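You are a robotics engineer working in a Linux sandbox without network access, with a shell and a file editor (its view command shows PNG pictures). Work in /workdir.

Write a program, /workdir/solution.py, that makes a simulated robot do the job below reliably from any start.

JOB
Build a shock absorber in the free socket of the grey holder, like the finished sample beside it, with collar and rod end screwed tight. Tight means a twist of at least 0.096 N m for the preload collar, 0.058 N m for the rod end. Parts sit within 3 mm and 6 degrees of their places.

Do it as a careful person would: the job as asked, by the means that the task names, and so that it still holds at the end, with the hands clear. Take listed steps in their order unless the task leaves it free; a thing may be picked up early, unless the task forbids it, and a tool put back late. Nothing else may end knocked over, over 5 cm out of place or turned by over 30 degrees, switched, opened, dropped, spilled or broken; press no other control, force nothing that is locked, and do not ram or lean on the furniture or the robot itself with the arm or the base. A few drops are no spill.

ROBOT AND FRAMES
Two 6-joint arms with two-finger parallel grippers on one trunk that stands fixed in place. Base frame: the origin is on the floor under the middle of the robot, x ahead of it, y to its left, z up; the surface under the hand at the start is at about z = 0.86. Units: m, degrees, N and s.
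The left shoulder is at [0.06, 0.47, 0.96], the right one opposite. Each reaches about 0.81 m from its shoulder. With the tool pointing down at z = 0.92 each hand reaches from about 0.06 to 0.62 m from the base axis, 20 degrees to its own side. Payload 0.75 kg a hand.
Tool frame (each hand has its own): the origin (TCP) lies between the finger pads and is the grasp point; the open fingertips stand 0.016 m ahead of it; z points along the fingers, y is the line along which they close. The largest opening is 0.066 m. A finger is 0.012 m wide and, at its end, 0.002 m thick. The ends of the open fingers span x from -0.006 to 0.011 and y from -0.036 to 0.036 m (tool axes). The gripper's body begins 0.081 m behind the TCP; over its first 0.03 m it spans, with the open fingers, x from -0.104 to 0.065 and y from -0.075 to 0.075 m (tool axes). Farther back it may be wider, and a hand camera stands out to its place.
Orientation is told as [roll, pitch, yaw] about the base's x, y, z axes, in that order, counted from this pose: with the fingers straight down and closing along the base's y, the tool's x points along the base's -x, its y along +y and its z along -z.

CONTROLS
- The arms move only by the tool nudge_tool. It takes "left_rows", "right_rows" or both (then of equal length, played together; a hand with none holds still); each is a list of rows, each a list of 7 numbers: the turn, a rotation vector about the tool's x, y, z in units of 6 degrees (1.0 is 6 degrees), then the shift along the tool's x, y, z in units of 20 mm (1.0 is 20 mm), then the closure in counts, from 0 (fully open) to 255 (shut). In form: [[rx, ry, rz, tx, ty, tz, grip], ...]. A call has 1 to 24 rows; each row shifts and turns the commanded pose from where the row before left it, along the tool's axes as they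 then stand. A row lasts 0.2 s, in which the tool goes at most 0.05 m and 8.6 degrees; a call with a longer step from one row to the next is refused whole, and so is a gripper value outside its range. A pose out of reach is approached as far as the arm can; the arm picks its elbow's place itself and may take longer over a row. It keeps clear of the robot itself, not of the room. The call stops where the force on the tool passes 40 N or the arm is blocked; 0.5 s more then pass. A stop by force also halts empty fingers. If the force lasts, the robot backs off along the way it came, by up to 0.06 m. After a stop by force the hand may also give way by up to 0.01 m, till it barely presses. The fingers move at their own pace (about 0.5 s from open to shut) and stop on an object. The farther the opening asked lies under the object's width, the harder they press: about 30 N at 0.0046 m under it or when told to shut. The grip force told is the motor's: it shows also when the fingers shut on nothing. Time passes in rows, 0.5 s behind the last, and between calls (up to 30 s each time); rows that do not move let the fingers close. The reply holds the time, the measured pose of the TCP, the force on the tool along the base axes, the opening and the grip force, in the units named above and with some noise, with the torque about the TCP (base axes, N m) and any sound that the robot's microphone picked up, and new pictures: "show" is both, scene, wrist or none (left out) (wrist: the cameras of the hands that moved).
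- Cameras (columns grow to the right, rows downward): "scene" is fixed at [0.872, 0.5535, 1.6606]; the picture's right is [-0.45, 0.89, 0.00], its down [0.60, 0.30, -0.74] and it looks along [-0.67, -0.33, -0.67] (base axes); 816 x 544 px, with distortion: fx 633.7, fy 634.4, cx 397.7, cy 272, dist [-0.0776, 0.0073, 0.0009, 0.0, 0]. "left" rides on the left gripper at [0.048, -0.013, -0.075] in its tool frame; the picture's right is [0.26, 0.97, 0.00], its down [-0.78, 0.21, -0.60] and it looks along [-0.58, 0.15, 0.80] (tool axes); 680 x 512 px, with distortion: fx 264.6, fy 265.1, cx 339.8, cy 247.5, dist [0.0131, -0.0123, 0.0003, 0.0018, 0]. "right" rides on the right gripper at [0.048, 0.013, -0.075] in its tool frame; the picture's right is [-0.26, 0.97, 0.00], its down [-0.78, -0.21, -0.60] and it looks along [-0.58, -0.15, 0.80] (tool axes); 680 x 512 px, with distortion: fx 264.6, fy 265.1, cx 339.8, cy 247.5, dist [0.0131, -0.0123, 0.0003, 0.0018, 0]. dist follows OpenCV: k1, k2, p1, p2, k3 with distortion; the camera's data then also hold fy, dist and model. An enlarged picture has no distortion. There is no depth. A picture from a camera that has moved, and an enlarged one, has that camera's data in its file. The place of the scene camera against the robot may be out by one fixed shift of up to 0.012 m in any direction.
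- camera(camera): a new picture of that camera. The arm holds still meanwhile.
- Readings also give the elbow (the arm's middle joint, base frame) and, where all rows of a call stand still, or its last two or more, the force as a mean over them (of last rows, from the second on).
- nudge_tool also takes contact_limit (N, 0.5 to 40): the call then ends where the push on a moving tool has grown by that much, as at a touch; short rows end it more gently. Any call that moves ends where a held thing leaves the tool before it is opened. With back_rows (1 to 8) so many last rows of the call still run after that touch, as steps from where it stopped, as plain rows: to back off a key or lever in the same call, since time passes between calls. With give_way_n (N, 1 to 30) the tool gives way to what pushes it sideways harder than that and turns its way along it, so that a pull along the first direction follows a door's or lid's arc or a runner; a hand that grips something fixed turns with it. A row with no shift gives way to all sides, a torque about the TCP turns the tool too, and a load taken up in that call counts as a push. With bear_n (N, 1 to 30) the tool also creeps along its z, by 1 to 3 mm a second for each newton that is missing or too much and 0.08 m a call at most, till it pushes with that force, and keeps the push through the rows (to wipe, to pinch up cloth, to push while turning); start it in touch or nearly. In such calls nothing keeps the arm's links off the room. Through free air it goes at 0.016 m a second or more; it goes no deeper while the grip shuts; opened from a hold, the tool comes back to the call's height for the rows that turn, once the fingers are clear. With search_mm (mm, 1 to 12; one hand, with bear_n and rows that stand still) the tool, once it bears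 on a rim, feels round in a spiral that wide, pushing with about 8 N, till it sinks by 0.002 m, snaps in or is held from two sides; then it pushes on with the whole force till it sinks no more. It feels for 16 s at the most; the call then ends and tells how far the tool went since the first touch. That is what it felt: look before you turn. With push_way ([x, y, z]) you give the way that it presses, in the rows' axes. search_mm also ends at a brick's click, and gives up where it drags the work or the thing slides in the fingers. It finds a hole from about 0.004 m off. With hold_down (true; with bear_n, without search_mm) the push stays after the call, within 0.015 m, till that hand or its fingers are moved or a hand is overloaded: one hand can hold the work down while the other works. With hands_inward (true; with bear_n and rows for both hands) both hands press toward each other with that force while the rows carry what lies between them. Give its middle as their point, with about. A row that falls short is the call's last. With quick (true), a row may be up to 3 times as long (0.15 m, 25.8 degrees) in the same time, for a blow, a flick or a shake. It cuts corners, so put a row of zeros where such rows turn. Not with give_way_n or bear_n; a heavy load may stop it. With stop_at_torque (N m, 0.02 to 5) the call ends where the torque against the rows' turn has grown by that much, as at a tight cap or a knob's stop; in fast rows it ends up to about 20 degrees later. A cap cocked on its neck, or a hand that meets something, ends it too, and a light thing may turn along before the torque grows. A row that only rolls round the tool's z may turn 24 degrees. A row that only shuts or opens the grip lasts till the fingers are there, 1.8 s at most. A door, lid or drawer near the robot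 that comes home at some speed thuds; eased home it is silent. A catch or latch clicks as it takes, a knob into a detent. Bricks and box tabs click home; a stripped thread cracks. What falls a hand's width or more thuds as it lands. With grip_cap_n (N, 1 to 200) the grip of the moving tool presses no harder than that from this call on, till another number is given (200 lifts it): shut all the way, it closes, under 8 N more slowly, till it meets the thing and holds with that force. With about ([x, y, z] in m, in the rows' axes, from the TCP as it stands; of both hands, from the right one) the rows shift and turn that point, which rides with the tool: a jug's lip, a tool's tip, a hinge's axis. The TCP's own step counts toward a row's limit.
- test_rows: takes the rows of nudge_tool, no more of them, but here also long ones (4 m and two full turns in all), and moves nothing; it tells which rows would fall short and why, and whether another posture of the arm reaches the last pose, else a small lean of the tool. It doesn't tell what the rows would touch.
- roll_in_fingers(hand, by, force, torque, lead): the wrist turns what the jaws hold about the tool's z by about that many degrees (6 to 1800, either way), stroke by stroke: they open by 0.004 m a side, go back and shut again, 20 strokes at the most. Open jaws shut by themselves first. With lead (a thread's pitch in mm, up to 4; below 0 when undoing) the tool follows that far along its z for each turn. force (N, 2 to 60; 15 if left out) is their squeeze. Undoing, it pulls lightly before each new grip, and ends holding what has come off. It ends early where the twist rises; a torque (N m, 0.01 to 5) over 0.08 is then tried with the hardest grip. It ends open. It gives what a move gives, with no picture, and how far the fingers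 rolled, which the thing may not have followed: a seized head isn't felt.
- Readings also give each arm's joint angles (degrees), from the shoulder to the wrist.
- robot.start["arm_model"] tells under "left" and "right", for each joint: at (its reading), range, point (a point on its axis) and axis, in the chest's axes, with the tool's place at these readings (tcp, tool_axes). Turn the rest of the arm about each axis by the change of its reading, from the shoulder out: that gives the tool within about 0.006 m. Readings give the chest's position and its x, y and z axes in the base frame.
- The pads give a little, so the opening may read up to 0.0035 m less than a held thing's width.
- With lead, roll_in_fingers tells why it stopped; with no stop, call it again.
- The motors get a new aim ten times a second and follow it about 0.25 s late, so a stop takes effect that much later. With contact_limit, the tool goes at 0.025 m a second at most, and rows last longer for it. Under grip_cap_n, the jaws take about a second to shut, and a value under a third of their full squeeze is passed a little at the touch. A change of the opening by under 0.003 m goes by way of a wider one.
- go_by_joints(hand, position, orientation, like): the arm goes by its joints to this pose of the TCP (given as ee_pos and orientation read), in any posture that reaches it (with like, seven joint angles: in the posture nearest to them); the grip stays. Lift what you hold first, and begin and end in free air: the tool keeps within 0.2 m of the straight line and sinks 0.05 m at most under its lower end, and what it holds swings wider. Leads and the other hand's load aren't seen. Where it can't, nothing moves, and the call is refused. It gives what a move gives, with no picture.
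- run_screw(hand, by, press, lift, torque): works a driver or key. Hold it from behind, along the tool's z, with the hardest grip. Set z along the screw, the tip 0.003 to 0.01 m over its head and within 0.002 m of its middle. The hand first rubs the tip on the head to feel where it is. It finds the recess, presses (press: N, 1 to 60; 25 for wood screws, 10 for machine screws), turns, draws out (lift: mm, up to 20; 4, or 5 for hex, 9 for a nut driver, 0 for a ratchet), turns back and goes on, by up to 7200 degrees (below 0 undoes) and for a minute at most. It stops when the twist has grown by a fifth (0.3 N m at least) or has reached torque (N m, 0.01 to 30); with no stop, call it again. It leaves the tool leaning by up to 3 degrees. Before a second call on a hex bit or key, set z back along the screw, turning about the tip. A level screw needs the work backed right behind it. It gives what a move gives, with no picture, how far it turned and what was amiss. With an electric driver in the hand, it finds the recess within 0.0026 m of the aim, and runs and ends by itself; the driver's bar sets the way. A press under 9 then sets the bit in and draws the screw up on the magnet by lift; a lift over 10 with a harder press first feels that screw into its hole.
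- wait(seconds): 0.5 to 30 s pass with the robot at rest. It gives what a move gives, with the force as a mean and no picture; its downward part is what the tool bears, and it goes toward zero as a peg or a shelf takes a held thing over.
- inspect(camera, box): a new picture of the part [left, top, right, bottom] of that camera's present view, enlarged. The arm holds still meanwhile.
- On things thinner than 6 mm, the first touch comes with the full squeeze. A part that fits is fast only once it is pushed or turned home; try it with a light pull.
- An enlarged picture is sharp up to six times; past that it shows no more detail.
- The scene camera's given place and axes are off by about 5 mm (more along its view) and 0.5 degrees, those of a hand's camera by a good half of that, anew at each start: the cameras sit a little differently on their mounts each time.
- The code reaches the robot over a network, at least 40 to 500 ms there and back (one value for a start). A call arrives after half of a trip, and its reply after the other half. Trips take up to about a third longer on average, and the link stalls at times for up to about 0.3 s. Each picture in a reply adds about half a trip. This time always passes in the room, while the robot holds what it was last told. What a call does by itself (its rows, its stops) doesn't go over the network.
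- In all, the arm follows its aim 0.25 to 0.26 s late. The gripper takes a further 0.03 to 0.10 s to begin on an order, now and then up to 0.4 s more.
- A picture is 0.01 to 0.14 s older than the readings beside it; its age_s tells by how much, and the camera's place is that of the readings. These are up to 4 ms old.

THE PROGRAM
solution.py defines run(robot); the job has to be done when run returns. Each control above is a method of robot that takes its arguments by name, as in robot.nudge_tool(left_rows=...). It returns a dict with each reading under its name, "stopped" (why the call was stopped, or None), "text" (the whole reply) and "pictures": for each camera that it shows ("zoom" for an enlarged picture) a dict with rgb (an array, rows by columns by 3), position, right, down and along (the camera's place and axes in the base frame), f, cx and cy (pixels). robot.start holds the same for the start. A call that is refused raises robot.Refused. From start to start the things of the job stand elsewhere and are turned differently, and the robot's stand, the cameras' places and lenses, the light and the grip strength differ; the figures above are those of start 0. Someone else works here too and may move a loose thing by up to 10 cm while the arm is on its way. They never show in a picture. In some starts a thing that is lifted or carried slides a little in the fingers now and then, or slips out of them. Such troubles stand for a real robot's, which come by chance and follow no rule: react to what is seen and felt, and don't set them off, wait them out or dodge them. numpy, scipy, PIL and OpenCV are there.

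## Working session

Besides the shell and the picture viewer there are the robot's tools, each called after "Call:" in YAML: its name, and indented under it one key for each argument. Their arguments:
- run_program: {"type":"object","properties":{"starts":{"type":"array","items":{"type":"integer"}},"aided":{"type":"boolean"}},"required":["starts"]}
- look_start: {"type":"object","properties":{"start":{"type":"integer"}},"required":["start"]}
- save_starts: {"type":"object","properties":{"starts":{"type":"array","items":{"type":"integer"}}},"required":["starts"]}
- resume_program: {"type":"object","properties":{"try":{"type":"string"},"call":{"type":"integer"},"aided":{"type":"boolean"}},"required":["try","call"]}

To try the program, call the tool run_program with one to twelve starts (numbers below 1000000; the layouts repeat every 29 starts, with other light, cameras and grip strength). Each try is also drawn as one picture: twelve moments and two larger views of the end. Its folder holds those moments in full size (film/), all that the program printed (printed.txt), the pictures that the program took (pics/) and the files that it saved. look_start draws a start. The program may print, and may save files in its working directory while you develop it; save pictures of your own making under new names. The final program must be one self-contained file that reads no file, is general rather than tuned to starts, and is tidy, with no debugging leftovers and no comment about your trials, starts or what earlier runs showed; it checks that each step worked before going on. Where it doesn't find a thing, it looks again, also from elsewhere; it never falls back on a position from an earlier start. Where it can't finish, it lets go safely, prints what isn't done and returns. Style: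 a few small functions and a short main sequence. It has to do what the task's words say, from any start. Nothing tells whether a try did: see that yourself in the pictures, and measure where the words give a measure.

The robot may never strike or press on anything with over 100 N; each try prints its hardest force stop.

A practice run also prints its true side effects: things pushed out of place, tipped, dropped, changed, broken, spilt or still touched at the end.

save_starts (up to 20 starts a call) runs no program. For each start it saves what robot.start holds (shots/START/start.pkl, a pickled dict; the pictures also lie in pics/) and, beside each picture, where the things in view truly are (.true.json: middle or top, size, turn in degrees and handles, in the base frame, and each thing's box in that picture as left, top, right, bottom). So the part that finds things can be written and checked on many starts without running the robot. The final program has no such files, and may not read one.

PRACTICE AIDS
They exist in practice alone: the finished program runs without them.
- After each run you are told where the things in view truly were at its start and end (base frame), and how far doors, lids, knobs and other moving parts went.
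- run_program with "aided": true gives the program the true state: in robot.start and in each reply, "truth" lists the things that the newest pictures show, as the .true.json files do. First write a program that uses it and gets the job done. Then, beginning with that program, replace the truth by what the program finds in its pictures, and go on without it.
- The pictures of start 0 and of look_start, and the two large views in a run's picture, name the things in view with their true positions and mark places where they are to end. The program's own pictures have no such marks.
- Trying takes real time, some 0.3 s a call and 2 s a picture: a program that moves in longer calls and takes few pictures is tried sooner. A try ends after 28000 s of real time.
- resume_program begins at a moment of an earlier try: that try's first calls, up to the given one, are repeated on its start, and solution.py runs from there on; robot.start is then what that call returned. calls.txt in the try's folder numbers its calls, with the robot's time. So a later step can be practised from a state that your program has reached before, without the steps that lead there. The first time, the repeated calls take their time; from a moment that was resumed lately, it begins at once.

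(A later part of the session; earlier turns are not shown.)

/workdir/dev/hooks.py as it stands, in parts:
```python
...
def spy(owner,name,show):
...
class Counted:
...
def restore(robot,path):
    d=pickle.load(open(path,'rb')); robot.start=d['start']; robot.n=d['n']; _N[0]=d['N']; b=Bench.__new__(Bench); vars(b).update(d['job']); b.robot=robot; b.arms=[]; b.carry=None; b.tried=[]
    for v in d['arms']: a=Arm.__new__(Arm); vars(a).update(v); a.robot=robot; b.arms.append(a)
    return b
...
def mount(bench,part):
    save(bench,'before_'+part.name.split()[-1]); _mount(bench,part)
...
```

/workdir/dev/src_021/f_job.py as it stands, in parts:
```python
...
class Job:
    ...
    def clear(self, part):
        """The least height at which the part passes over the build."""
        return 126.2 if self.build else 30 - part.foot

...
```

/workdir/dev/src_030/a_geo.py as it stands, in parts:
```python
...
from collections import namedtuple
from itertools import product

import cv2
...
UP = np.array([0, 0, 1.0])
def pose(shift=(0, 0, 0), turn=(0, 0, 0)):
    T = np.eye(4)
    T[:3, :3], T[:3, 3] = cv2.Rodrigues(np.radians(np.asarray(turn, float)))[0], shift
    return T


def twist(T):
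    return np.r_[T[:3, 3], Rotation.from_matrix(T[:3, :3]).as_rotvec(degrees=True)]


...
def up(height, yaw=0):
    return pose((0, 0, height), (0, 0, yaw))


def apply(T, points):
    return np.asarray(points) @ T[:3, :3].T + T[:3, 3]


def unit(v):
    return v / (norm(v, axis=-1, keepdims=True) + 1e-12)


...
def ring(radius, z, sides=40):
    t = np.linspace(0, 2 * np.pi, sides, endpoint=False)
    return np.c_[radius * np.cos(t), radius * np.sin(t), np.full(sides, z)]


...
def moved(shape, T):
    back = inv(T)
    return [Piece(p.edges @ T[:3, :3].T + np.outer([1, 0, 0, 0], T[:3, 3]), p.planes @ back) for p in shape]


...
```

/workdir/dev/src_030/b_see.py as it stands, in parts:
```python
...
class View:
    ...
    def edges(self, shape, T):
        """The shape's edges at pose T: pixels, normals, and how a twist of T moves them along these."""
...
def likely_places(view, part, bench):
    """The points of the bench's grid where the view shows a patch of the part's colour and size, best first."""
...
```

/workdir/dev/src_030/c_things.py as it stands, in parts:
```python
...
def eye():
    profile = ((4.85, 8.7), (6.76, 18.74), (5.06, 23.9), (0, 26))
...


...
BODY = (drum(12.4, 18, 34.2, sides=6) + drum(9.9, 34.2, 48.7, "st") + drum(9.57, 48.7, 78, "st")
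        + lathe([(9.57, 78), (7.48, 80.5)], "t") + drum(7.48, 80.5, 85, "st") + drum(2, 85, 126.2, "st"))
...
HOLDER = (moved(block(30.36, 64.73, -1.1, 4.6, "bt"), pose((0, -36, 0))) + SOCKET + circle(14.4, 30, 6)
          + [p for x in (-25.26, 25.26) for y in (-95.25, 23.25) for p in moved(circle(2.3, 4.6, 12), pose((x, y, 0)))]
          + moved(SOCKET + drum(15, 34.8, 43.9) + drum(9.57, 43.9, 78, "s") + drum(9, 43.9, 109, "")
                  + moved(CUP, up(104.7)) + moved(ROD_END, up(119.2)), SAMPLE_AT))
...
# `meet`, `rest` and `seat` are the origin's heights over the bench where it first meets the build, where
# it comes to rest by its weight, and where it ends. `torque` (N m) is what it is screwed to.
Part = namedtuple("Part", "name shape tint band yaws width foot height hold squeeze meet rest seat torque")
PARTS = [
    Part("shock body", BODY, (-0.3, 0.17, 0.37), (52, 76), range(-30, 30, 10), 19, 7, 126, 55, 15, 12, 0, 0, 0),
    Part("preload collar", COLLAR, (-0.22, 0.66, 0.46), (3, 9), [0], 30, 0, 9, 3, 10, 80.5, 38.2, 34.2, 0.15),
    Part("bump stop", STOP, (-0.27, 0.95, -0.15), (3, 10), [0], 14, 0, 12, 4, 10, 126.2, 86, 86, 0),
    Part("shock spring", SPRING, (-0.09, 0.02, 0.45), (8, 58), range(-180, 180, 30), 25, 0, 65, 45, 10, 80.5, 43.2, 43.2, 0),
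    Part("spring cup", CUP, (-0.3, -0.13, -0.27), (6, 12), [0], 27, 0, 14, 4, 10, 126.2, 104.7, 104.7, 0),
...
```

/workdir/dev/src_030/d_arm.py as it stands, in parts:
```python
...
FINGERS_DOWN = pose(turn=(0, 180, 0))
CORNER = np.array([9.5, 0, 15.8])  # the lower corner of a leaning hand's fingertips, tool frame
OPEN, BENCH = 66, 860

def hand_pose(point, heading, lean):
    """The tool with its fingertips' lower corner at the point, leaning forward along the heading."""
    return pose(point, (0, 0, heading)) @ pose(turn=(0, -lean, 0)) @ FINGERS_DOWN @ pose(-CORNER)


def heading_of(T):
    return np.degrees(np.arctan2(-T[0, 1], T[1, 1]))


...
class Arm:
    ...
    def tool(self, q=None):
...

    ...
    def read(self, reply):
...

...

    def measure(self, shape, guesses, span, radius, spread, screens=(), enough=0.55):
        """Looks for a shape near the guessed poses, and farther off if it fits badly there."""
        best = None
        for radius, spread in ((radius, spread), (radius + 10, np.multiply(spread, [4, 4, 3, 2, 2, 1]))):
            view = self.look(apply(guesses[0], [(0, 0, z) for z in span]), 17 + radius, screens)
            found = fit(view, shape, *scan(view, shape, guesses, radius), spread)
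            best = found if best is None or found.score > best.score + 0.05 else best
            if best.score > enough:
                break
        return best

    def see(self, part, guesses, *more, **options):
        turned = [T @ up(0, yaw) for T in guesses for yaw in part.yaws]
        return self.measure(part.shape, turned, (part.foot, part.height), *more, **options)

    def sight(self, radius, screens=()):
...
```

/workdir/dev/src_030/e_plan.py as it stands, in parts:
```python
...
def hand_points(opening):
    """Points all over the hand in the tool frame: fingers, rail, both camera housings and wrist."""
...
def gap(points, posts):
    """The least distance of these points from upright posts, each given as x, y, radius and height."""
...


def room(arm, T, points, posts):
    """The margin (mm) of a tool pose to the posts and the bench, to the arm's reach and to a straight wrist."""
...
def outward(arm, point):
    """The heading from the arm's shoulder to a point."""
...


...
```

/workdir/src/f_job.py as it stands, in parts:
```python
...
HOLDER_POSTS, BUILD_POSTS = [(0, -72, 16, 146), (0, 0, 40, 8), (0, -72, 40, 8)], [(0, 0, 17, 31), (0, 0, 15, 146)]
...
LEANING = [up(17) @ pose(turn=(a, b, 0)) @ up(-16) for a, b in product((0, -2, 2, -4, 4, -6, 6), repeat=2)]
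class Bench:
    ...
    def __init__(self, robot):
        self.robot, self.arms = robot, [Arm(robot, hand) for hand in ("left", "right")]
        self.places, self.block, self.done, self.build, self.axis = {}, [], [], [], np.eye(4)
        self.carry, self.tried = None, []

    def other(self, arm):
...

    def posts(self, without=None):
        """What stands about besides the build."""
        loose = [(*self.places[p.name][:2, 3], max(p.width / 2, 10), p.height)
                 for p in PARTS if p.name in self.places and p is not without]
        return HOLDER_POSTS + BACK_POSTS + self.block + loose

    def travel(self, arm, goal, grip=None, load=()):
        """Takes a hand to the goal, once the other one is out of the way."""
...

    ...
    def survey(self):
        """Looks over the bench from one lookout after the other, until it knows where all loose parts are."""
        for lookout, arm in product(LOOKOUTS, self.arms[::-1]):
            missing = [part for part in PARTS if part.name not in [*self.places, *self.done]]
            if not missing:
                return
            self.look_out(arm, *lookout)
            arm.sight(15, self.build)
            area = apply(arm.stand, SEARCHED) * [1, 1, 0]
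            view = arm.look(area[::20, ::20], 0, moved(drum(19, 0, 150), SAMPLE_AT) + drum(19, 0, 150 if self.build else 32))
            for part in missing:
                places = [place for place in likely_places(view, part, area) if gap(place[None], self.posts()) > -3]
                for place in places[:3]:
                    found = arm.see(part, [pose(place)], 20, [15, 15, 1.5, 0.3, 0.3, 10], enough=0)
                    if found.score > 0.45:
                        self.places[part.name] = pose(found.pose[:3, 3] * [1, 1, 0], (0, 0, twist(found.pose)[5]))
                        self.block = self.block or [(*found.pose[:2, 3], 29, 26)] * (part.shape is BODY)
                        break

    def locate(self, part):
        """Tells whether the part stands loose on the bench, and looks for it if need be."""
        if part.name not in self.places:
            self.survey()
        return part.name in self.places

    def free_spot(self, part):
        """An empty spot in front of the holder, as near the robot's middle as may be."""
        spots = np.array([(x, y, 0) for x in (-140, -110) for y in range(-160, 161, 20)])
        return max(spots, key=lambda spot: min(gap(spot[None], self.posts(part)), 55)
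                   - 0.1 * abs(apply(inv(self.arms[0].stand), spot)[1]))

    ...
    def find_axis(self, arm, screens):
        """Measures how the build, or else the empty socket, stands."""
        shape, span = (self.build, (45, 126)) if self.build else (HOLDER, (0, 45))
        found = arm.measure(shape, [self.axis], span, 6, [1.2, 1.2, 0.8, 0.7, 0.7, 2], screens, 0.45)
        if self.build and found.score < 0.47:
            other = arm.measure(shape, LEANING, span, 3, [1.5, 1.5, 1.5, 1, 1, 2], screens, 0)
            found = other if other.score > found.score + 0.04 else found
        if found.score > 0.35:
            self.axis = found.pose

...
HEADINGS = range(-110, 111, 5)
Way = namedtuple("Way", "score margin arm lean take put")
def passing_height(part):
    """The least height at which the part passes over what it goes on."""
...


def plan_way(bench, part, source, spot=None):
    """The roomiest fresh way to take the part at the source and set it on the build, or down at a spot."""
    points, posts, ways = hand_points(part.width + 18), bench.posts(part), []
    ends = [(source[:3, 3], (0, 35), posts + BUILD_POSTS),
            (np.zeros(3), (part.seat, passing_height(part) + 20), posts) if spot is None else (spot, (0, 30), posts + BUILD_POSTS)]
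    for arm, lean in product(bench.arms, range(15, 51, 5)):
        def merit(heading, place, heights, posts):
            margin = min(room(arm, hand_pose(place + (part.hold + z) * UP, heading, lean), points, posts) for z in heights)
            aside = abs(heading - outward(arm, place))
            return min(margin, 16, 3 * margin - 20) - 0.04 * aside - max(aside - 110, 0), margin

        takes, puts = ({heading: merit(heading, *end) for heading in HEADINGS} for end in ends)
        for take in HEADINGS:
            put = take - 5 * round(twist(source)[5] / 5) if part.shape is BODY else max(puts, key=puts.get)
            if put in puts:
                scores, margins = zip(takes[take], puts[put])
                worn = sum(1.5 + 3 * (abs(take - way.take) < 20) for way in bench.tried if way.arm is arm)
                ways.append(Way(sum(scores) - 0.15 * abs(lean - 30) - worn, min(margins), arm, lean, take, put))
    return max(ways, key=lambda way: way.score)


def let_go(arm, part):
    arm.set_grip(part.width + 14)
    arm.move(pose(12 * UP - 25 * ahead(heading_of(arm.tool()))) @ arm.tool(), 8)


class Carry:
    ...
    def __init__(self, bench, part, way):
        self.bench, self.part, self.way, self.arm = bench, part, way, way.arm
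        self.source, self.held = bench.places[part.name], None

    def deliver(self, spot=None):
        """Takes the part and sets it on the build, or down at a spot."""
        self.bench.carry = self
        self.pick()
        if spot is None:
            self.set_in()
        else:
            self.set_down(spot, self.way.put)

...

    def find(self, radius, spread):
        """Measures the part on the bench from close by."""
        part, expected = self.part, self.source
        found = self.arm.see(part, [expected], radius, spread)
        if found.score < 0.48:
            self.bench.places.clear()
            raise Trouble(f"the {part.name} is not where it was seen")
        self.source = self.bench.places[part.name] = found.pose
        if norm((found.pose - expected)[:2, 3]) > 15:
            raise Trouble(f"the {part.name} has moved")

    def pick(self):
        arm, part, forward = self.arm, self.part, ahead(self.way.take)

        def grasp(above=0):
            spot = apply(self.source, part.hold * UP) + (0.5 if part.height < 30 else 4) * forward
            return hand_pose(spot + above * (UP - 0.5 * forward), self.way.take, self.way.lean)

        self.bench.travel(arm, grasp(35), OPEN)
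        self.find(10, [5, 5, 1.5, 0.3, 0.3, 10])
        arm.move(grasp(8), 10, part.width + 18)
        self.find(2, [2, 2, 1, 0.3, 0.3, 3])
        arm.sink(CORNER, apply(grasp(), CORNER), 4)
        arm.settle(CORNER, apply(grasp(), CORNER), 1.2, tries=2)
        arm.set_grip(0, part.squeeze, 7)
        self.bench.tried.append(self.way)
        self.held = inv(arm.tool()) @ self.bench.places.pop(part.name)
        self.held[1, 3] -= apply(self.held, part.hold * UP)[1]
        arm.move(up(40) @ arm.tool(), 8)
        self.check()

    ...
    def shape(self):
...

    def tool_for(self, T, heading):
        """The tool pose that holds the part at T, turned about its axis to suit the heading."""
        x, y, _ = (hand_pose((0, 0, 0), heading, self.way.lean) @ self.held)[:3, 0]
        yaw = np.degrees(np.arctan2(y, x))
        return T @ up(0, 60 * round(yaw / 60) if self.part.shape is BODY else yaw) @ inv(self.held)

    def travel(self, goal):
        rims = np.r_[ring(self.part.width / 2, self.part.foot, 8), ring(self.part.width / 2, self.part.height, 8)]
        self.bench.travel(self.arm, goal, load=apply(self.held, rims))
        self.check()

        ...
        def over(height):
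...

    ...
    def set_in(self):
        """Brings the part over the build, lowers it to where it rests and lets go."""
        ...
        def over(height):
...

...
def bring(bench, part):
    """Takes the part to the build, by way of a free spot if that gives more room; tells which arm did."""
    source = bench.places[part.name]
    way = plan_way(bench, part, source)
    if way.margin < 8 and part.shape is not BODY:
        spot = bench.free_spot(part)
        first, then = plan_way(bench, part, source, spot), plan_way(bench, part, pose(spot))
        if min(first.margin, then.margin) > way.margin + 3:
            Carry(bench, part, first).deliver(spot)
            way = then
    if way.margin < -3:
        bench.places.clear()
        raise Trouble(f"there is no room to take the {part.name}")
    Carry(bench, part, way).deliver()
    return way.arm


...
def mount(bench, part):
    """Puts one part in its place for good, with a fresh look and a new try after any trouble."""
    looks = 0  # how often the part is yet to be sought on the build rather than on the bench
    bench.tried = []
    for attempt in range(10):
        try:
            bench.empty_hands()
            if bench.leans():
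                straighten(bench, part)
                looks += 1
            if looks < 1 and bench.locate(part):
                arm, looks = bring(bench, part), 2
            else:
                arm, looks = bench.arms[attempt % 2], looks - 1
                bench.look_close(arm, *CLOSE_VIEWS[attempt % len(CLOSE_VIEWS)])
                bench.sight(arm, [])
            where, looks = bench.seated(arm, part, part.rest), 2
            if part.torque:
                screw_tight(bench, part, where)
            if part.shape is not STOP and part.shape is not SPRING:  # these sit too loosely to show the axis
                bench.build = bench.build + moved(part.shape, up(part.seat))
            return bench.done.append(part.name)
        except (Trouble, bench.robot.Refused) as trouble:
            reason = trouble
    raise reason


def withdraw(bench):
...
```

```bash
cd /workdir; cp -r src dev/src_034; cat dev/hooks.py dev/drop.py dev/r3.py dev/r1.py dev/lib.py dev/mock.py dev/mk.py
```

```text
import pickle,os,time,sys,types,builtins,functools,traceback
_m=types.ModuleType('devtypes'); sys.modules['devtypes']=_m; _m.Piece=Piece; Piece.__module__='devtypes'
_log=open('log.txt','w',buffering=1)
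def log(*a): builtins.print(*a,file=_log)
np.set_printoptions(suppress=True,linewidth=220,precision=1)
_fit=fit; _N=[0]
def draw(view,shape,T):
    im=np.clip(view.rgb,0,255).astype(np.uint8)[...,::-1].copy()
    for u in view.edges(shape,T)[0]: cv2.circle(im,tuple(np.round(u*16).astype(int)),14,(0,255,0),-1,cv2.LINE_AA,4)
    return im
def label(shape):
    for k,v in globals().items():
        if v is shape and k.isupper(): return k
    return 'BUILD' if len(shape)>=len(BODY) and shape[0].planes.shape==BODY[0].planes.shape and np.allclose(shape[0].planes,BODY[0].planes) else 'FINGERS'
def fit(view,shape,expected,start,spread,reach=8):
    f=_fit(view,shape,expected,start,spread,reach); _N[0]+=1
    who=next((fr.name for fr in traceback.extract_stack()[::-1] if fr.name not in('fit','measure','see','g')),'')
    log(f'  fit{_N[0]:03d} {who} {label(shape)} {f.score:.2f} off',twist(inv(expected)@f.pose),'at',f.pose[:3,3])
    cv2.imwrite(f'fit{_N[0]:03d}.jpg',draw(view,shape,f.pose))
    pickle.dump(dict(shape=[tuple(p) for p in shape] if label(shape) in('BUILD','FINGERS') else None,label=label(shape),who=who,pose=f.pose,expected=expected,start=start,spread=spread,score=f.score,views=[pack(view)]),open(f'fit{_N[0]:03d}.pkl','wb'))
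    return f
def pack(v): return dict(png=cv2.imencode('.png',v.picture['rgb'])[1],f=v.f,cx=v.centre[0],cy=v.centre[1],camera=v.camera,screens=[tuple(p) for p in v.screens],**getattr(v,'info',{}))
_init=View.__init__
def _keep(s,picture,*a): _init(s,picture,*a); s.picture=picture
View.__init__=_keep
_look=Arm.look
def _look2(s,*a):
    v=_look(s,*a); v.info=dict(tool=s.tool(),opening=s.opening,hand=s.hand,mount=s.mount,q=s.q); return v
Arm.look=_look2
def state(arm):
    o=arm.reply;h=arm.hand
    return f"{h[0]} n={arm.robot.n} t={o['t']:.0f} corner {apply(arm.tool(),CORNER)} F {o[h+'_ft_force']} open {arm.opening:.1f} q {arm.q.round().astype(int)}"
def spy(owner,name,show):
    f=owner[name] if isinstance(owner,dict) else getattr(owner,name)
    def g(*a,**k):
        try: r=f(*a,**k)
        except Trouble as e:
            if not getattr(e,'told',0): e.told=1; log('!! TROUBLE in',name,':',e); builtins.print('trouble:',str(e)[:90])
            raise
        s=show(r,*a,**k)
        if s is not None: log(name,s)
        return r
    owner.__setitem__(name,g) if isinstance(owner,dict) else setattr(owner,name,g)
G=globals()
def _lp(r,view,part,area):
    if not hasattr(view,'saved'): view.saved=1; pickle.dump(dict(views=[pack(view)]),open(f'wide{_N[0]:03d}.pkl','wb'))
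    return part.name+' '+str(r[:4,:2].round().astype(int).tolist())
spy(G,'likely_places',_lp)
spy(G,'plan_way',lambda w,b,p,*a:f"--- {p.name} {w.arm.hand} lean {w.lean} take {w.take} put {w.put} margin {w.margin:.0f} {a[1:]}")
spy(G,'plan_strokes',lambda r,*a:f"{r[0].hand} {r[1:]}")
spy(G,'route',lambda r,arm,s,g,posts,pts:f"{len(r)} rows least room {min(room(arm,T,pts,posts) for T in r):.0f} ends {room(arm,s,pts,posts):.0f} {room(arm,g,pts,posts):.0f}")
spy(Screwing,'stroke',lambda r,s,start,end:f"{start:.0f}>{s.heading:.0f} {'STUCK' if r>s.part.torque else ''} {r:.2f} tq [0, {s.last_tq:.2f}] idle {s.idle_torque():.2f} off {apply(s.arm.tool(),CORNER)-apply(s.at(s.heading),CORNER)}")
_idle=Screwing.idle_torque
def _idle2(s): s.last_tq=s.arm.torque() if s.arm.grip==0 else s.last_tq; return _idle(s)
Screwing.idle_torque=_idle2
spy(Screwing,'look',lambda r,s:f"h {s.heading:.0f} z {s.where[2,3]:.1f} lag {(s.eye_heading()-s.heading+20)%90-20:.0f} axis {apply(s.bench.axis,(s.where[2,3]+s.hold)*UP)-(s.where[2,3]+s.hold)*UP} tilt {norm(twist(s.bench.axis)[3:5]):.1f}")
spy(Screwing,'tighten',lambda *a,**k:None)
spy(Carry,'lower',lambda r,*a:str(r))
spy(Arm,'torque',lambda r,arm,waits=0:f"mean {r:.2f} open {arm.opening:.1f} grip {arm.reply[arm.hand+'_grip_force']}" if waits else None)
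spy(Arm,'sink',lambda r,arm,p,g,s:f"{r} err {apply(arm.tool(),p)-g} "+state(arm))
spy(Arm,'settle',lambda r,arm,p,g,w,*a,**k:f"err {apply(arm.tool(),p)-g}" if w!=2 else None)
spy(Arm,'send',lambda *a,**k:None)
spy(Arm,'learn',lambda r,arm,*a:f"{arm.hand} offsets {arm.offsets} origin {twist(inv(arm.stand))}")
spy(Bench,'travel',lambda r,b,arm,g,*a,**k:f"err {(arm.tool()-g)[:3,3]} "+state(arm))
spy(Bench,'seated',lambda r,b,arm,p,h:f"{p.name} {twist(r)}")
spy(Carry,'check',lambda r,c,*a:f"held {twist(c.held)} open {c.arm.opening:.1f}")
for n in('find','set_in','set_down','pick'): spy(Carry,n,lambda *a,**k:None)
for n in('find_holder','calibrate'): spy(Bench,n,lambda *a,**k:None)
for n in('bring','straighten'): spy(G,n,lambda *a,**k:None)
class Counted:
    def __init__(s,r): s.r=r; s.n=0; s.start=r.start; s.Refused=r.Refused
    def __getattr__(s,k):
        f=getattr(s.r,k)
        def g(**kw):
            try: o=f(**kw)
            except s.Refused as e: log('!! REFUSED',k,e); builtins.print('refused',k); raise
            s.n+=1
            extra=[l for l in o.get('text','').splitlines() if not any(l.startswith(x+':') for x in o)]
            if k!='inspect' and (extra or o.get('stopped')) and k!='wait': log('   >>',s.n,k,o.get('stopped'),extra)
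            return o
        return g
def save(bench,name):
    r=bench.robot
    d=dict(job={k:v for k,v in vars(bench).items() if k not in('robot','arms','carry','tried')},arms=[{k:v for k,v in vars(a).items() if k!='robot'} for a in bench.arms],start=r.start,n=r.n,N=_N[0])
    pickle.dump(d,open(f'{name}.pkl','wb')); log('== saved',name,'at call',r.n,'real %.0f'%(time.time()-_T0),'cpu %.0f'%time.process_time())
def restore(robot,path):
    d=pickle.load(open(path,'rb')); robot.start=d['start']; robot.n=d['n']; _N[0]=d['N']; b=Bench.__new__(Bench); vars(b).update(d['job']); b.robot=robot; b.arms=[]; b.carry=None; b.tried=[]
    for v in d['arms']: a=Arm.__new__(Arm); vars(a).update(v); a.robot=robot; b.arms.append(a)
    return b
_T0=time.time(); _mount=mount
def mount(bench,part):
    save(bench,'before_'+part.name.split()[-1]); _mount(bench,part)
_run=run
def run(robot): _run(Counted(robot)); log('== end real %.0f'%(time.time()-_T0),'cpu %.0f'%time.process_time())
import random
def drop_all(robot,path,seed,heights):
    now=robot.start; robot=Counted(robot); bench=restore(robot,path); rnd=random.Random(seed)
    bench.survey()
    for part in PARTS[::-1]:
        try:
            bench.locate(part); way=plan_way(bench,part,bench.places[part.name]); c=Carry(bench,part,way); c.pick(); arm=way.arm
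            h=rnd.choice(heights); arm.move(pose((rnd.uniform(-25,0),rnd.uniform(-15,15),h-40))@arm.tool(),10)
            p=(arm.tool()@c.held)[:3,3]; arm.set_grip(arm.opening+4); arm.move(up(60)@arm.tool(),20); print(part.name,'dropped from',p.round())
            bench.block=bench.block+[(*p[:2],25,26)]*0
        except Trouble as e: print(part.name,e)
    withdraw(bench); save(bench,'dropped'); robot.inspect(camera='scene',box=[150,150,650,480])
def run(robot): drop_all(robot,'/workdir/runs/030_start163/before_body.pkl',1,[30,60,100,140])
def run(robot):
    now=robot.start; robot=Counted(robot); bench=restore(robot,'/workdir/runs/025_start128/before_end.pkl')
    for a in bench.arms:
        a.read(now)
        if a.hand=='left': a.command=a.forward(a.q+a.lead(a.q))[0]; a.grip=27
        else: a.command=pose((250, a.side * 420, BENCH + 290)) @ FINGERS_DOWN
    bench.places.pop('rod end',None); bench.locate=lambda part: False
    _mount(bench,PARTS[-1]); withdraw(bench)
import glob,pickle,json,sys,time
for f in sorted(glob.glob('/workdir/src/[a-y]_*.py')): exec(compile(open(f).read(),f,'exec'))
np.set_printoptions(suppress=True,linewidth=220,precision=2)
from mont import mont
def draw(view,items,k=1,raw=None):
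    im=np.clip(view.rgb if raw is None else raw,0,255).astype(np.uint8)[...,::-1].copy()
    if k!=1: im=cv2.resize(im,None,fx=k,fy=k,interpolation=cv2.INTER_CUBIC)
    for (shape,T),col in zip(items,[(0,255,0),(255,0,255),(255,255,0),(0,0,255)]*3):
        for u in view.edges(shape,T)[0]: cv2.circle(im,tuple(np.round(((u+.5)*k-.5)*16).astype(int)),16,col,-1,cv2.LINE_AA,4)
    return im
def tool_pose(o,h):
    T=pose(1000*np.array(o[h+'_ee_pos'])); T[:3,:3]=Rotation.from_euler('xyz',o[h+'_orientation'],degrees=True).as_matrix()@np.diag([-1.,1,-1]); return T
def pic(png):
    j=json.load(open(png[:-4]+'.json')); j['rgb']=cv2.imread(png)[...,::-1].copy(); return j
def zooms(run): return sorted(glob.glob(f'/workdir/runs/{run}/pics/*_zoom.png'))
def load_fit(path):
    d=pickle.load(open(path,'rb')); vs=[]
    for v in d['views']:
        raw=cv2.imdecode(v['png'],1); V=View(dict(rgb=raw,f=v['f'],cx=v['cx'],cy=v['cy']),v['camera'],[Piece(*p) for p in v['screens']]); V.raw=raw; V.info=v; vs.append(V)
    d['views']=vs; return d
def crop(view,shape,T,pad=25,size=420,dots=True):
    uv=view.pixels(apply(T,np.concatenate([p.edges[:,0] for p in shape]))); c=(uv.min(0)+uv.max(0))/2; r=(uv.max(0)-uv.min(0)).max()/2+pad; k=size/(2*r)
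    M=np.array([[k,0,size/2-k*c[0]],[0,k,size/2-k*c[1]]]); im=cv2.warpAffine(np.clip(255*(view.raw/255.)**.7,0,255).astype(np.uint8)[...,::-1].copy(),M,(size,size),flags=cv2.INTER_CUBIC)
    if dots:
        for u in view.edges(shape,T)[0]: cv2.circle(im,tuple(np.round((M@np.r_[u,1])*16).astype(int)),20,(0,255,0),-1,cv2.LINE_AA,4)
    return im[::-1,::-1].copy()
"""Smoke test: ideal arms, blank pictures, every fit returns what is expected."""
import sys,os,pickle,json,numpy as np,copy,time
k=sys.argv[1] if len(sys.argv)>1 else '3'
os.makedirs(f'/tmp/mock_start{k}',exist_ok=True); os.chdir(f'/tmp/mock_start{k}')
G={'__name__':'sol'}; exec(compile(open('/workdir/solution.py').read(),'solution.py','exec'),G); globals().update({k:v for k,v in G.items() if k not in('print','k','__name__')})
S=pickle.load(open(f'/workdir/shots/{k}/start.pkl','rb')); S['truth']=json.load(open(f'/workdir/shots/{k}/pics/000_scene.true.json'))['things']
G['_fit' if '_fit' in G else 'fit']=lambda view,shape,expected,start,spread,reach=8: Fit(expected,.8,np.diag([.1]*6)**2)
G['scan']=lambda view,shape,guesses,*a,**k: (guesses[len(guesses)//2] if shape is G['BODY'] and len(guesses)==6 else guesses[3] if shape is G['BODY'] else guesses[0],)*2
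TR={x['name']:1000*np.array(x['centre']) for c in('scene','left','right') for x in json.load(open(f'/workdir/shots/{k}/pics/000_{c}.true.json'))['things']}
O=TR['shock body']+[50,-88,0]
def lp(view,part,area):
    if part is G['SAMPLE_SPRING']: return np.array([(O+[0,-72,0])*[1,1,0]])
    return np.array([(TR[part.name]-O)*[1,1,0]])
G['likely_places']=lp
G['PARTS'][:]=[p._replace(rest=p.seat) for p in G['PARTS']]
class R:
    class Refused(Exception): pass
    def __init__(s):
        s.start=S; s.o={k:v for k,v in S.items() if k!='pictures'}; s.o['stopped']=None; s.o['text']=''; s.a={h:Arm(s,h) for h in('left','right')}; s.cmd={h:a.command for h,a in s.a.items()}; s.calls=0; s.turned=0
    def put(s,h,stopped=None):
        a=s.a[h]; q=a.backward(s.cmd[h],a.q); assert np.abs(a.forward(q)[0]-s.cmd[h]).max()<3,('out of reach',h,s.cmd[h]); q=q-a.sag(q); q=a.true=np.clip(getattr(a,'true',q),q-STICK,q+STICK); a.q=q; T=a.forward(q)[0]; a.reading=T
        j=np.zeros(7); j[JOINTS]=q; s.o.update({h+'_ee_pos':list(T[:3,3]/1000),h+'_orientation':list(Rotation.from_matrix((T@FINGERS_DOWN)[:3,:3]).as_euler('xyz',degrees=True)),h+'_joint angles':list(j),'stopped':stopped}); s.calls+=1
        return dict(s.o)
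    def nudge_tool(s,left_rows=None,right_rows=None,**o):
        h='left' if left_rows else 'right'; rows=np.array(left_rows or right_rows); assert 1<=len(rows)<=24 and np.isfinite(rows).all()
        for r in rows:
            assert norm(r[:3])*6<=8.6 and norm(r[3:6])*20<=50 and 0<=r[6]<=255,r
            s.cmd[h]=s.cmd[h]@pose(r[3:6]*20,r[:3]*6); s.put(h); s.calls-=1
        s.o[h+'_opening']=max(.0659*(1-r[6]/255),getattr(s,'width',.024)); s.o['t']+=.2*len(rows)+.7
        s.turned=s.turned+1 if r[6]==255 else s.turned; s.o[h+'_moment']=[0,0,.3*(s.turned%16>12)]
        return s.put(h)
    def go_by_joints(s,hand,position,orientation,**o):
        s.cmd[hand]=pose(1000*np.array(position),Rotation.from_euler('xyz',orientation,degrees=True).as_rotvec(degrees=True))@FINGERS_DOWN; return s.put(hand)
    def inspect(s,camera,box):
        p=dict(S['pictures'][camera]); assert box[2]>box[0] and box[3]>box[1]
        if camera!='scene':
            T=s.a[camera].reading@s.a[camera].told_camera; p.update(position=T[:3,3]/1000,right=T[:3,0],down=T[:3,1],along=T[:3,2])
        s.calls+=1; return dict(s.o,pictures={'zoom':p},truth=S['truth'])
    def camera(s,camera): return dict(s.o,pictures={camera:s.inspect(camera,[0,0,1,1])['pictures']['zoom']})
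    def wait(s,seconds): return dict(s.o)
r=R(); t=time.time()
try: G['run'](r)
finally: print('calls',r.calls,'robot time %.0f'%r.o['t'],'cpu %.0f'%(time.time()-t))
import glob,sys
src=''.join(open(f).read() for f in sorted(glob.glob('/workdir/src/[a-y]_*.py')))
for t in sys.argv[1:]: src+='\n\n'+open(t).read()
open('/workdir/solution.py','w').write(src); compile(src,'solution.py','exec'); print(len(src.splitlines()),'lines')
```

```bash
cd /workdir; python3 - <<'EOF'
import re
def sub(path,a,b,n=1):
    s=open(path).read(); assert s.count(a)==n,(path,a,s.count(a)); open(path,'w').write(s.replace(a,b))
sub('src/a_geo.py','from itertools import product\n','from functools import lru_cache\nfrom itertools import product\n')
sub('src/a_geo.py','''def unit(v):''','''def wrap(angle):
    return (angle + 180) % 360 - 180


def unit(v):''')
sub('src/c_things.py','''# it comes to rest by its weight, and where it ends. `torque` (N m) is what it is screwed to.
Part = namedtuple("Part", "name shape tint band yaws width foot height hold squeeze meet rest seat torque")
''','''# it comes to rest by its weight, and where it ends. `torque` (N m) is what it is screwed to.
Part = namedtuple("Part", "name shape tint band yaws width foot height hold squeeze meet rest seat torque tilt lie",
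                  defaults=(0, np.eye(4)))
''')
open('src/c_things.py','a').write('''FALLEN_TILTS = {"shock body": (70, 80, 91, 105), "bump stop": (90,), "shock spring": (90,), "rod end": (96,)}


def fallen(part, tilt):
    """The form of a part that lies on the bench with its top toward x; `lie` is the part's pose in it."""
    T = pose(turn=(0, tilt, 0)) @ up(-part.hold - 5, 30 * (part.shape is BODY))
    level = -apply(T, np.concatenate([p.edges[:, 0] for p in part.shape]))[:, 2].min()
    return part._replace(shape=moved(part.shape, up(level) @ T), band=(level - 3, level + 5), yaws=range(-12, 13, 6),
                         hold=level - 4.5, tilt=tilt, lie=up(level) @ T)


def placings(part, place):
    """The poses that a part may have at a place on the bench, as far as its yaws do not cover them."""
    return [pose(place, (0, 0, yaw)) for yaw in (range(-165, 180, 30) if part.tilt else [0])]


def rims(part):
    return apply(part.lie, np.r_[ring(part.width / 2, part.foot, 8), ring(part.width / 2, part.height, 8)])
''')
sub('src/d_arm.py','''CORNER = np.array([9.5, 0, 15.8])  # the lower corner of a leaning hand's fingertips, tool frame
''','''CORNER, FRONT_CORNER = np.array([(9.5, 0, 15.8), (-1.3, 0, 15.8)])  # of the fingertips, tool frame
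''')
sub('src/d_arm.py','''    return pose(point, (0, 0, heading)) @ pose(turn=(0, -lean, 0)) @ FINGERS_DOWN @ pose(-CORNER)
''','''    corner = CORNER if lean >= 0 else FRONT_CORNER
    return pose(point, (0, 0, heading)) @ pose(turn=(0, -lean, 0)) @ FINGERS_DOWN @ pose(-corner)
''')
sub('src/d_arm.py','def measure(self, shape, guesses, span, radius,','def measure(self, shape, guesses, ends, radius,')
sub('src/d_arm.py','apply(guesses[0], [(0, 0, z) for z in span])','apply(guesses[0], ends)')
sub('src/d_arm.py','''        return self.measure(part.shape, turned, (part.foot, part.height), *more, **options)
''','''        return self.measure(part.shape, turned, apply(part.lie, [part.foot * UP, part.height * UP]), *more, **options)
''')
J='src/f_job.py'
sub(J,'''        self.carry, self.tried = None, []
''','''        self.forms, self.carry, self.tried, self.mishap = {}, None, [], False
''')
sub(J,'''    def posts(self, without=None):
        """What stands about besides the build."""
        loose = [(*self.places[p.name][:2, 3], max(p.width / 2, 10), p.height)
                 for p in PARTS if p.name in self.places and p is not without]
''','''    def posts(self, without=None):
        """What stands about besides the build."""
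        loose = [(*self.places[p.name][:2, 3], max(p.width / 2, 10), rims(p)[:, 2].max())
                 for p in self.forms.values() if p.name in self.places and p is not without]
''')
sub(J,'''            for part in missing:
                places = [place for place in likely_places(view, part, area) if gap(place[None], self.posts()) > -3]
                for place in places[:3]:
                    found = arm.see(part, [pose(place)], 20, [15, 15, 1.5, 0.3, 0.3, 10], enough=0)
                    if found.score > 0.45:
                        self.places[part.name] = pose(found.pose[:3, 3] * [1, 1, 0], (0, 0, twist(found.pose)[5]))
                        self.block = self.block or [(*found.pose[:2, 3], 29, 26)] * (part.shape is BODY)
                        break
''','''            for part in missing:
                self.spot(arm, part, view, area)

    def spot(self, arm, part, view, area):
        """Looks closer where a view hints at the part, which after a mishap may also have fallen over."""
        finds = []
        for form in [part] + [fallen(part, tilt) for tilt in FALLEN_TILTS.get(part.name, ()) if self.mishap]:
            for place in [place for place in likely_places(view, form, area) if gap(place[None], self.posts()) > -3][:3]:
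                found = arm.see(form, placings(form, place), 20, standing(form, 15, 1.5, 10), enough=0)
                if found.score > 0.45:
                    finds.append((found.score, form, found.pose))
                    break
        if finds:
            _, form, T = max(finds, key=lambda entry: entry[0])
            self.forms[part.name], self.places[part.name] = form, pose(T[:3, 3] * [1, 1, 0], (0, 0, twist(T)[5]))
            self.block = self.block or [(*T[:2, 3], 29, 26)] * (form.shape is BODY)
''')
sub(J,'''        return max(spots, key=lambda spot: min(gap(spot[None], self.posts(part)), 55)
''','''        return max(spots, key=lambda spot: min(gap(spot[None], self.posts(part)), 85 if part.tilt else 55)
''')
sub(J,'''        shape, span = (self.build, (45, 126)) if self.build else (HOLDER, (0, 45))
        found = arm.measure(shape, [self.axis], span, 6,''','''        shape, ends = (self.build, [45 * UP, 126 * UP]) if self.build else (HOLDER, [0 * UP, 45 * UP])
        found = arm.measure(shape, [self.axis], ends, 6,''')
sub(J,'arm.measure(shape, LEANING, span, 3,','arm.measure(shape, LEANING, ends, 3,')
s=open(J).read()
a=s.index('def plan_way('); b=s.index('def let_go(')
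s=s[:a]+'''def stances(part, source, target):
    """Headings and leans of the hand to take the part, each with those that it may then be put with."""
    yaw = twist(source)[5]
    if not part.tilt:
        return [((take, lean), [(put, lean) for put in HEADINGS if part.shape is not BODY or abs(take - yaw - put) <= 2.5])
                for lean, take in product(range(15, 51, 5), HEADINGS)]
    if target is None:  # taken from behind its top, a fallen part stands up as the hand leans forward
        return [((yaw, lean - part.tilt), [(put, lean) for put in range(-90, 91, 60)]) for lean in range(15, 61, 5)]
    return [((wrap(yaw + flip), lean), [(wrap(twist(target)[5] + flip), lean)])
            for flip, lean in product((0, 180), range(-35, 16, 10))]


def plan_way(bench, part, source, target=None):
    """The roomiest fresh way to take the part at the source and set it on the build, or down at a target."""
    points, posts, hold = hand_points(part.width + 18), bench.posts(part), inv(part.lie)[2, 3] * 0
    raise NotImplementedError


'''+s[b:]
open(J,'w').write(s)
EOF
```

```text
(no output)
```

```bash
cd /workdir; python3 - <<'EOF'
def sub(path,a,b,n=1):
    s=open(path).read(); assert s.count(a)==n,(path,a,s.count(a)); open(path,'w').write(s.replace(a,b))
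J='src/f_job.py'
s=open(J).read()
a=s.index('def plan_way('); b=s.index('def let_go(')
s=s[:a]+'''def plan_way(bench, part, source, target=None):
    """The roomiest fresh way to take the part at the source and set it on the build, or down at a target."""
    form, points, posts, ways = bench.forms[part.name], hand_points(part.width + 18), bench.posts(part), []
    ends = [(source[:3, 3] + form.hold * UP, (0, 35), posts + BUILD_POSTS),
            (part.hold * UP, (part.seat, passing_height(part) + 20), posts) if target is None
            else (target[:3, 3] + form.hold * UP, (0, 30), posts + BUILD_POSTS)]

    @lru_cache(None)
    def merit(arm, end, heading, lean):
        place, heights, posts = ends[end]
        margin = min(room(arm, hand_pose(place + z * UP, heading, lean), points, posts) for z in heights)
        aside = abs(heading - outward(arm, place))
        return min(margin, 16, 3 * margin - 20) - 0.04 * aside - max(aside - (110 if lean > 0 else 160), 0), margin

    for arm, ((take, lean), puts) in product(bench.arms, stances(form, source, target)):
        worn = sum(1.5 + 3 * (abs(take - way.take) < 20) for way in bench.tried if way.arm is arm)
        for put, last_lean in puts:
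            scores, margins = zip(merit(arm, 0, take, lean), merit(arm, 1, put, last_lean))
            ways.append(Way(sum(scores) - 0.15 * abs(last_lean - 30) - worn, min(margins), arm, lean, take, put))
    return max(ways, key=lambda way: way.score)


'''+s[b:]
open(J,'w').write(s)
sub(J,'20, standing(form, 15, 1.5, 10), enough=0)','20, [15, 15, 1.5, 0.3, 0.3, 10], enough=0)')
sub(J,'''    def posts(self, without=None):
        """What stands about besides the build."""
        loose = [(*self.places[p.name][:2, 3], max(p.width / 2, 10), rims(p)[:, 2].max())
                 for p in self.forms.values() if p.name in self.places and p is not without]
''','''    def posts(self, without=None):
        """What stands about besides the build."""
        loose = [(*self.places[p.name][:2, 3], max(p.width / 2, 10), rims(p)[:, 2].max())
                 for p in self.forms.values() if p.name in self.places and not (without and p.name == without.name)]
''')
sub('src/d_arm.py','''    def see(self, part, guesses, *more, **options):
        turned = [T @ up(0, yaw) for T in guesses for yaw in part.yaws]
        return self.measure(part.shape, turned, apply(part.lie, [part.foot * UP, part.height * UP]), *more, **options)
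''','''    def see(self, part, guesses, radius, spread, screens=(), enough=0.55):
        turned = [T @ up(0, yaw) for T in guesses for yaw in part.yaws]
        spread = np.maximum(spread, [0, 0, 3, 3, 3, 0]) if part.tilt else spread
        ends = apply(part.lie, [part.foot * UP, part.height * UP])
        return self.measure(part.shape, turned, ends, radius, spread, screens, enough)
''')
sub('src/d_arm.py','def measure(self, shape, guesses, ends, radius, spread, screens=(), enough=0.55):','def measure(self, shape, guesses, ends, radius, spread, screens, enough):')
sub(J,'''        self.bench, self.part, self.way, self.arm = bench, part, way, way.arm
        self.source, self.held = bench.places[part.name], None
''','''        self.bench, self.upright, self.way, self.arm = bench, part, way, way.arm
        self.part, self.source, self.held = bench.forms[part.name], bench.places[part.name], None
''')
sub(J,'''        if spot is None:
            self.set_in()
''','''        if spot is None:
            self.part, self.held = self.upright, self.held @ self.part.lie
            self.set_in()
''')
sub(J,'''    def find(self, radius, spread):''','''    def find(self, radius, spread, least):''')
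sub(J,'if found.score < 0.48:','if found.score < least:')
sub(J,'self.find(10, [5, 5, 1.5, 0.3, 0.3, 10])','self.find(10, [5, 5, 1.5, 0.3, 0.3, 10], 0.48)')
sub(J,'self.find(2, [2, 2, 1, 0.3, 0.3, 3])','self.find(2, [2, 2, 1, 0.3, 0.3, 3], 0.38)')
sub(J,'(0.5 if part.height < 30 else 4) * forward','(0.5 if part.height < 30 else 4) * forward')
sub(J,'''        x, y, _ = (hand_pose((0, 0, 0), heading, self.way.lean) @ self.held)[:3, 0]
        yaw = np.degrees(np.arctan2(y, x))
''','''        yaw = heading - heading_of(T @ inv(self.held))
''')
sub(J,'''        rims = np.r_[ring(self.part.width / 2, self.part.foot, 8), ring(self.part.width / 2, self.part.height, 8)]
        self.bench.travel(self.arm, goal, load=apply(self.held, rims))
''','''        self.bench.travel(self.arm, goal, load=apply(self.held, rims(self.part)))
''')
sub(J,'''        let_go(arm, part)
        self.bench.places[part.name] = pose(spot)
''','''        self.bench.places[part.name] = pose(spot, (0, 0, twist(arm.tool() @ self.held)[5]))
        let_go(arm, part)
''')
sub(J,'''    source = bench.places[part.name]
    way = plan_way(bench, part, source)
    if way.margin < 8 and part.shape is not BODY:
        spot = bench.free_spot(part)
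        first, then = plan_way(bench, part, source, spot), plan_way(bench, part, pose(spot))
''','''    form, source = bench.forms[part.name], bench.places[part.name]
    way = plan_way(bench, part, source)
    if way.margin < 8 and form.shape is not BODY:
        spot = bench.free_spot(form)
        first, then = max(((plan_way(bench, part, source, T), plan_way(bench, part, T)) for T in placings(form, spot)),
                          key=lambda ways: ways[0].score + ways[1].score)
''')
sub(J,'''            reason = trouble
''','''            reason, bench.mishap = trouble, bench.mishap or bool(bench.tried)
''')
H='dev/hooks.py'
sub(H,"b.carry=None; b.tried=[]\n","b.carry=None; b.tried=[]; b.forms={p.name:p for p in PARTS}; b.mishap=False\n")
sub(H,"('robot','arms','carry','tried')","('robot','arms','carry','tried','forms')")
sub(H,"""spy(G,'plan_way',lambda w,b,p,*a:f"--- {p.name} {w.arm.hand} lean {w.lean} take {w.take} put {w.put} margin {w.margin:.0f} {a[1:]}")""",
"""spy(G,'plan_way',lambda w,b,p,*a:f"--- {p.name} tilt {b.forms[p.name].tilt} {w.arm.hand} lean {w.lean} take {w.take:.0f} put {w.put:.0f} margin {w.margin:.0f} score {w.score:.0f} {[twist(T)[[0,1,5]] for T in a]}")""")
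sub(H,"    return 'BUILD' if","    if getattr(shape,'tag',0): return shape.tag\n    return 'BUILD' if")
sub(H,"def label(shape):","""class Tagged(list): pass
_fallen=fallen
def fallen(part,tilt):
    f=_fallen(part,tilt); s=Tagged(f.shape); s.tag=f'{part.name.split()[-1]}@{tilt}'; return f._replace(shape=s)
def label(shape):""")
sub(H,"if label(shape) in('BUILD','FINGERS') else None","if label(shape) in('BUILD','FINGERS') or '@' in label(shape) else None")
EOF
python3 dev/mk.py dev/hooks.py; python3 dev/mock.py 3; grep -- '---' /tmp/mock_start3/log.txt; cat dev/show.py; grep -- '---' runs/030_start163/log.txt
```

```text
1331 lines
The shock absorber is built, with collar and rod end tight.
calls 456 robot time 548 cpu 19
plan_way --- shock body tilt 0 left lean 30 take -55 put -55 margin 29 score 32 [array([-50.,  88.,   0.])]
plan_way --- preload collar tilt 0 left lean 35 take -60 put -55 margin 20 score 31 [array([ -91., -118.,    0.])]
plan_way --- bump stop tilt 0 left lean 30 take -45 put -55 margin 18 score 31 [array([-143.,  121.,    0.])]
plan_way --- shock spring tilt 0 right lean 40 take 10 put -5 margin 17 score 27 [array([ -84., -253., -180.])]
plan_way --- spring cup tilt 0 left lean 30 take -65 put -55 margin 28 score 32 [array([-112.,  -12.,    0.])]
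plan_way --- rod end tilt 0 right lean 25 take 45 put 50 margin 18 score 31 [array([ -82., -169.,  -90.])]
from lib import *
ims=[]
for a in sys.argv[1:]:
    r,ns=a.split(':')
    for n in ns.split(','):
        d=load_fit(glob.glob(f'/workdir/runs/*start{r}/fit{int(n):03d}.pkl')[-1] if '_' not in r else f'/workdir/runs/{r}/fit{int(n):03d}.pkl'); sh=[Piece(*p) for p in d['shape']] if d['shape'] else globals()[d['label']]
        im=crop(d['views'][0],sh,d['pose'],pad=60); cv2.putText(im,f"{r}:{n} {d['who']} {d['score']:.2f}",(5,20),0,0.6,(0,0,255),2); ims.append(im)
mont(ims,'/workdir/view/a.png',min(4,len(ims)),420)
plan_way --- shock body left lean 30 take -50 put -50 margin 29 ()
plan_way --- preload collar left lean 30 take -45 put -60 margin 16 ()
plan_way --- bump stop left lean 30 take -65 put -50 margin 19 ()
plan_way --- shock spring left lean 30 take -70 put -50 margin 18 ()
plan_way --- spring cup left lean 30 take -110 put -50 margin 17 ()
plan_way --- rod end right lean 30 take 60 put 55 margin 16 ()
```

```bash
cd /workdir; cat > dev/r4.py <<'EOF'
def run(robot):
    robot=Counted(robot); bench=restore(robot,'/workdir/runs/034_start163/dropped.pkl')
    bench.places.clear(); bench.mishap=True
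    try:
        for part in PARTS[:1]: mount(bench,part)
    except Trouble as e: print('failed',e)
    withdraw(bench)
EOF
python3 dev/mk.py dev/hooks.py dev/r4.py; tail -3 runs/034_start163/calls.txt | cut -c1-200
```

```text
1340 lines
142 218.5 s nudge_tool
143 219.4 s go_by_joints
144 219.5 s inspect
```

Call:
resume_program:
  try: "034_start163"
  call: 144

```text
start 163: the program ran to its end; ended at 366 s after 122 calls; force stops 0; side effects: none; picture: runs/035_start163/film.png
truly, at the start (base frame, m): shock body middle [0.375, 0.108, 0.925], turned -90.0 degrees; bump stop middle [0.272, 0.001, 0.866], turned 54.0 degrees; shock spring middle [0.274, -0.149, 0.892], turned 87.0 degrees; spring cup middle [0.418, 0.153, 0.867], turned 171.0 degrees; preload collar middle [0.341, -0.01, 0.865], turned -85.0 degrees; rod end middle [0.356, -0.159, 0.873], turned -62.0 degrees; finished shock absorber middle [0.425, -0.052, 0.936], turned -90.0 degrees; oil bottle cap middle [0.518, -0.068, 0.954], turned -65.0 degrees; oil bottle cap middle [0.535, -0.132, 0.954], turned -112.0 degrees; shock oil bottle middle [0.518, -0.068, 0.909], turned -65.0 degrees; shock oil bottle middle [0.535, -0.132, 0.909], turned -112.0 degrees; pinion gear middle [0.497, -0.011, 0.865], turned -40.0 degrees; felt dauber middle [0.502, -0.253, 0.895], turned -90.0 degrees; shock stand middle [0.53, 0.16, 0.877], turned -90.0 degrees; pinion gear middle [0.513, 0.028, 0.865], turned -90.0 degrees; pinion gear middle [0.536, -0.022, 0.865], turned 10.0 degrees
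truly, at the end (base frame, m): shock body middle [0.425, 0.02, 0.927], turned 29.0 degrees; bump stop middle [0.249, -0.011, 0.866], turned 52.0 degrees; shock spring middle [0.251, -0.099, 0.873], turned 12.0 degrees; spring cup middle [0.4, 0.152, 0.867], turned 171.0 degrees; preload collar middle [0.331, -0.002, 0.865], turned -85.0 degrees; rod end middle [0.346, -0.151, 0.873], turned -61.0 degrees; body clip middle [0.308, 0.554, 0.964], turned -43.0 degrees; body clip middle [0.362, 0.507, 0.958], turned -43.0 degrees; body clip middle [0.358, 0.505, 0.946], turned -43.0 degrees; body clip middle [0.305, 0.55, 0.947], turned -43.0 degrees; right rear wheel middle [0.405, 0.5, 0.91], turned to -0.0 degrees (shut 0.0, open 360.0); motor spindle middle [0.42, 0.486, 0.91], turned to 0.1 degrees (shut 0.0, open 360.0); left rear wheel middle [0.295, 0.601, 0.91], turned to -0.0 degrees (shut 0.0, open 360.0); run-in motor switch middle [0.49, 0.418, 0.935], slid to 0.0 (shut 0.0, open 0.008); speed dial middle [0.51, 0.399, 0.938], turned to 0.0 degrees (shut 0.0, open 180.0); run-in motor middle [0.477, 0.436, 0.897], turned -43.0 degrees
truly, parts that move: right rear wheel turns from 0 (shut) to 360 (open) degrees: -0 at the start, -0 to -0 on the way, -0 at the end; motor spindle turns from 0 (shut) to 360 (open) degrees: 0.1 at the start, 0.1 to 0.1 on the way, 0.1 at the end; left rear wheel turns from 0 (shut) to 360 (open) degrees: -0 at the start, -0 to -0 on the way, -0 at the end; run-in motor switch slides from 0 (shut) to 8 (open) mm: 0 at the start, 0 to 0 on the way, 0 at the end; speed dial turns from 0 (shut) to 180 (open) degrees: 0 at the start, 0 to 0 on the way, 0 at the end
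trouble: stopped in row 5 (left hand): the held thing left the tool; the commanded pose is now the
```

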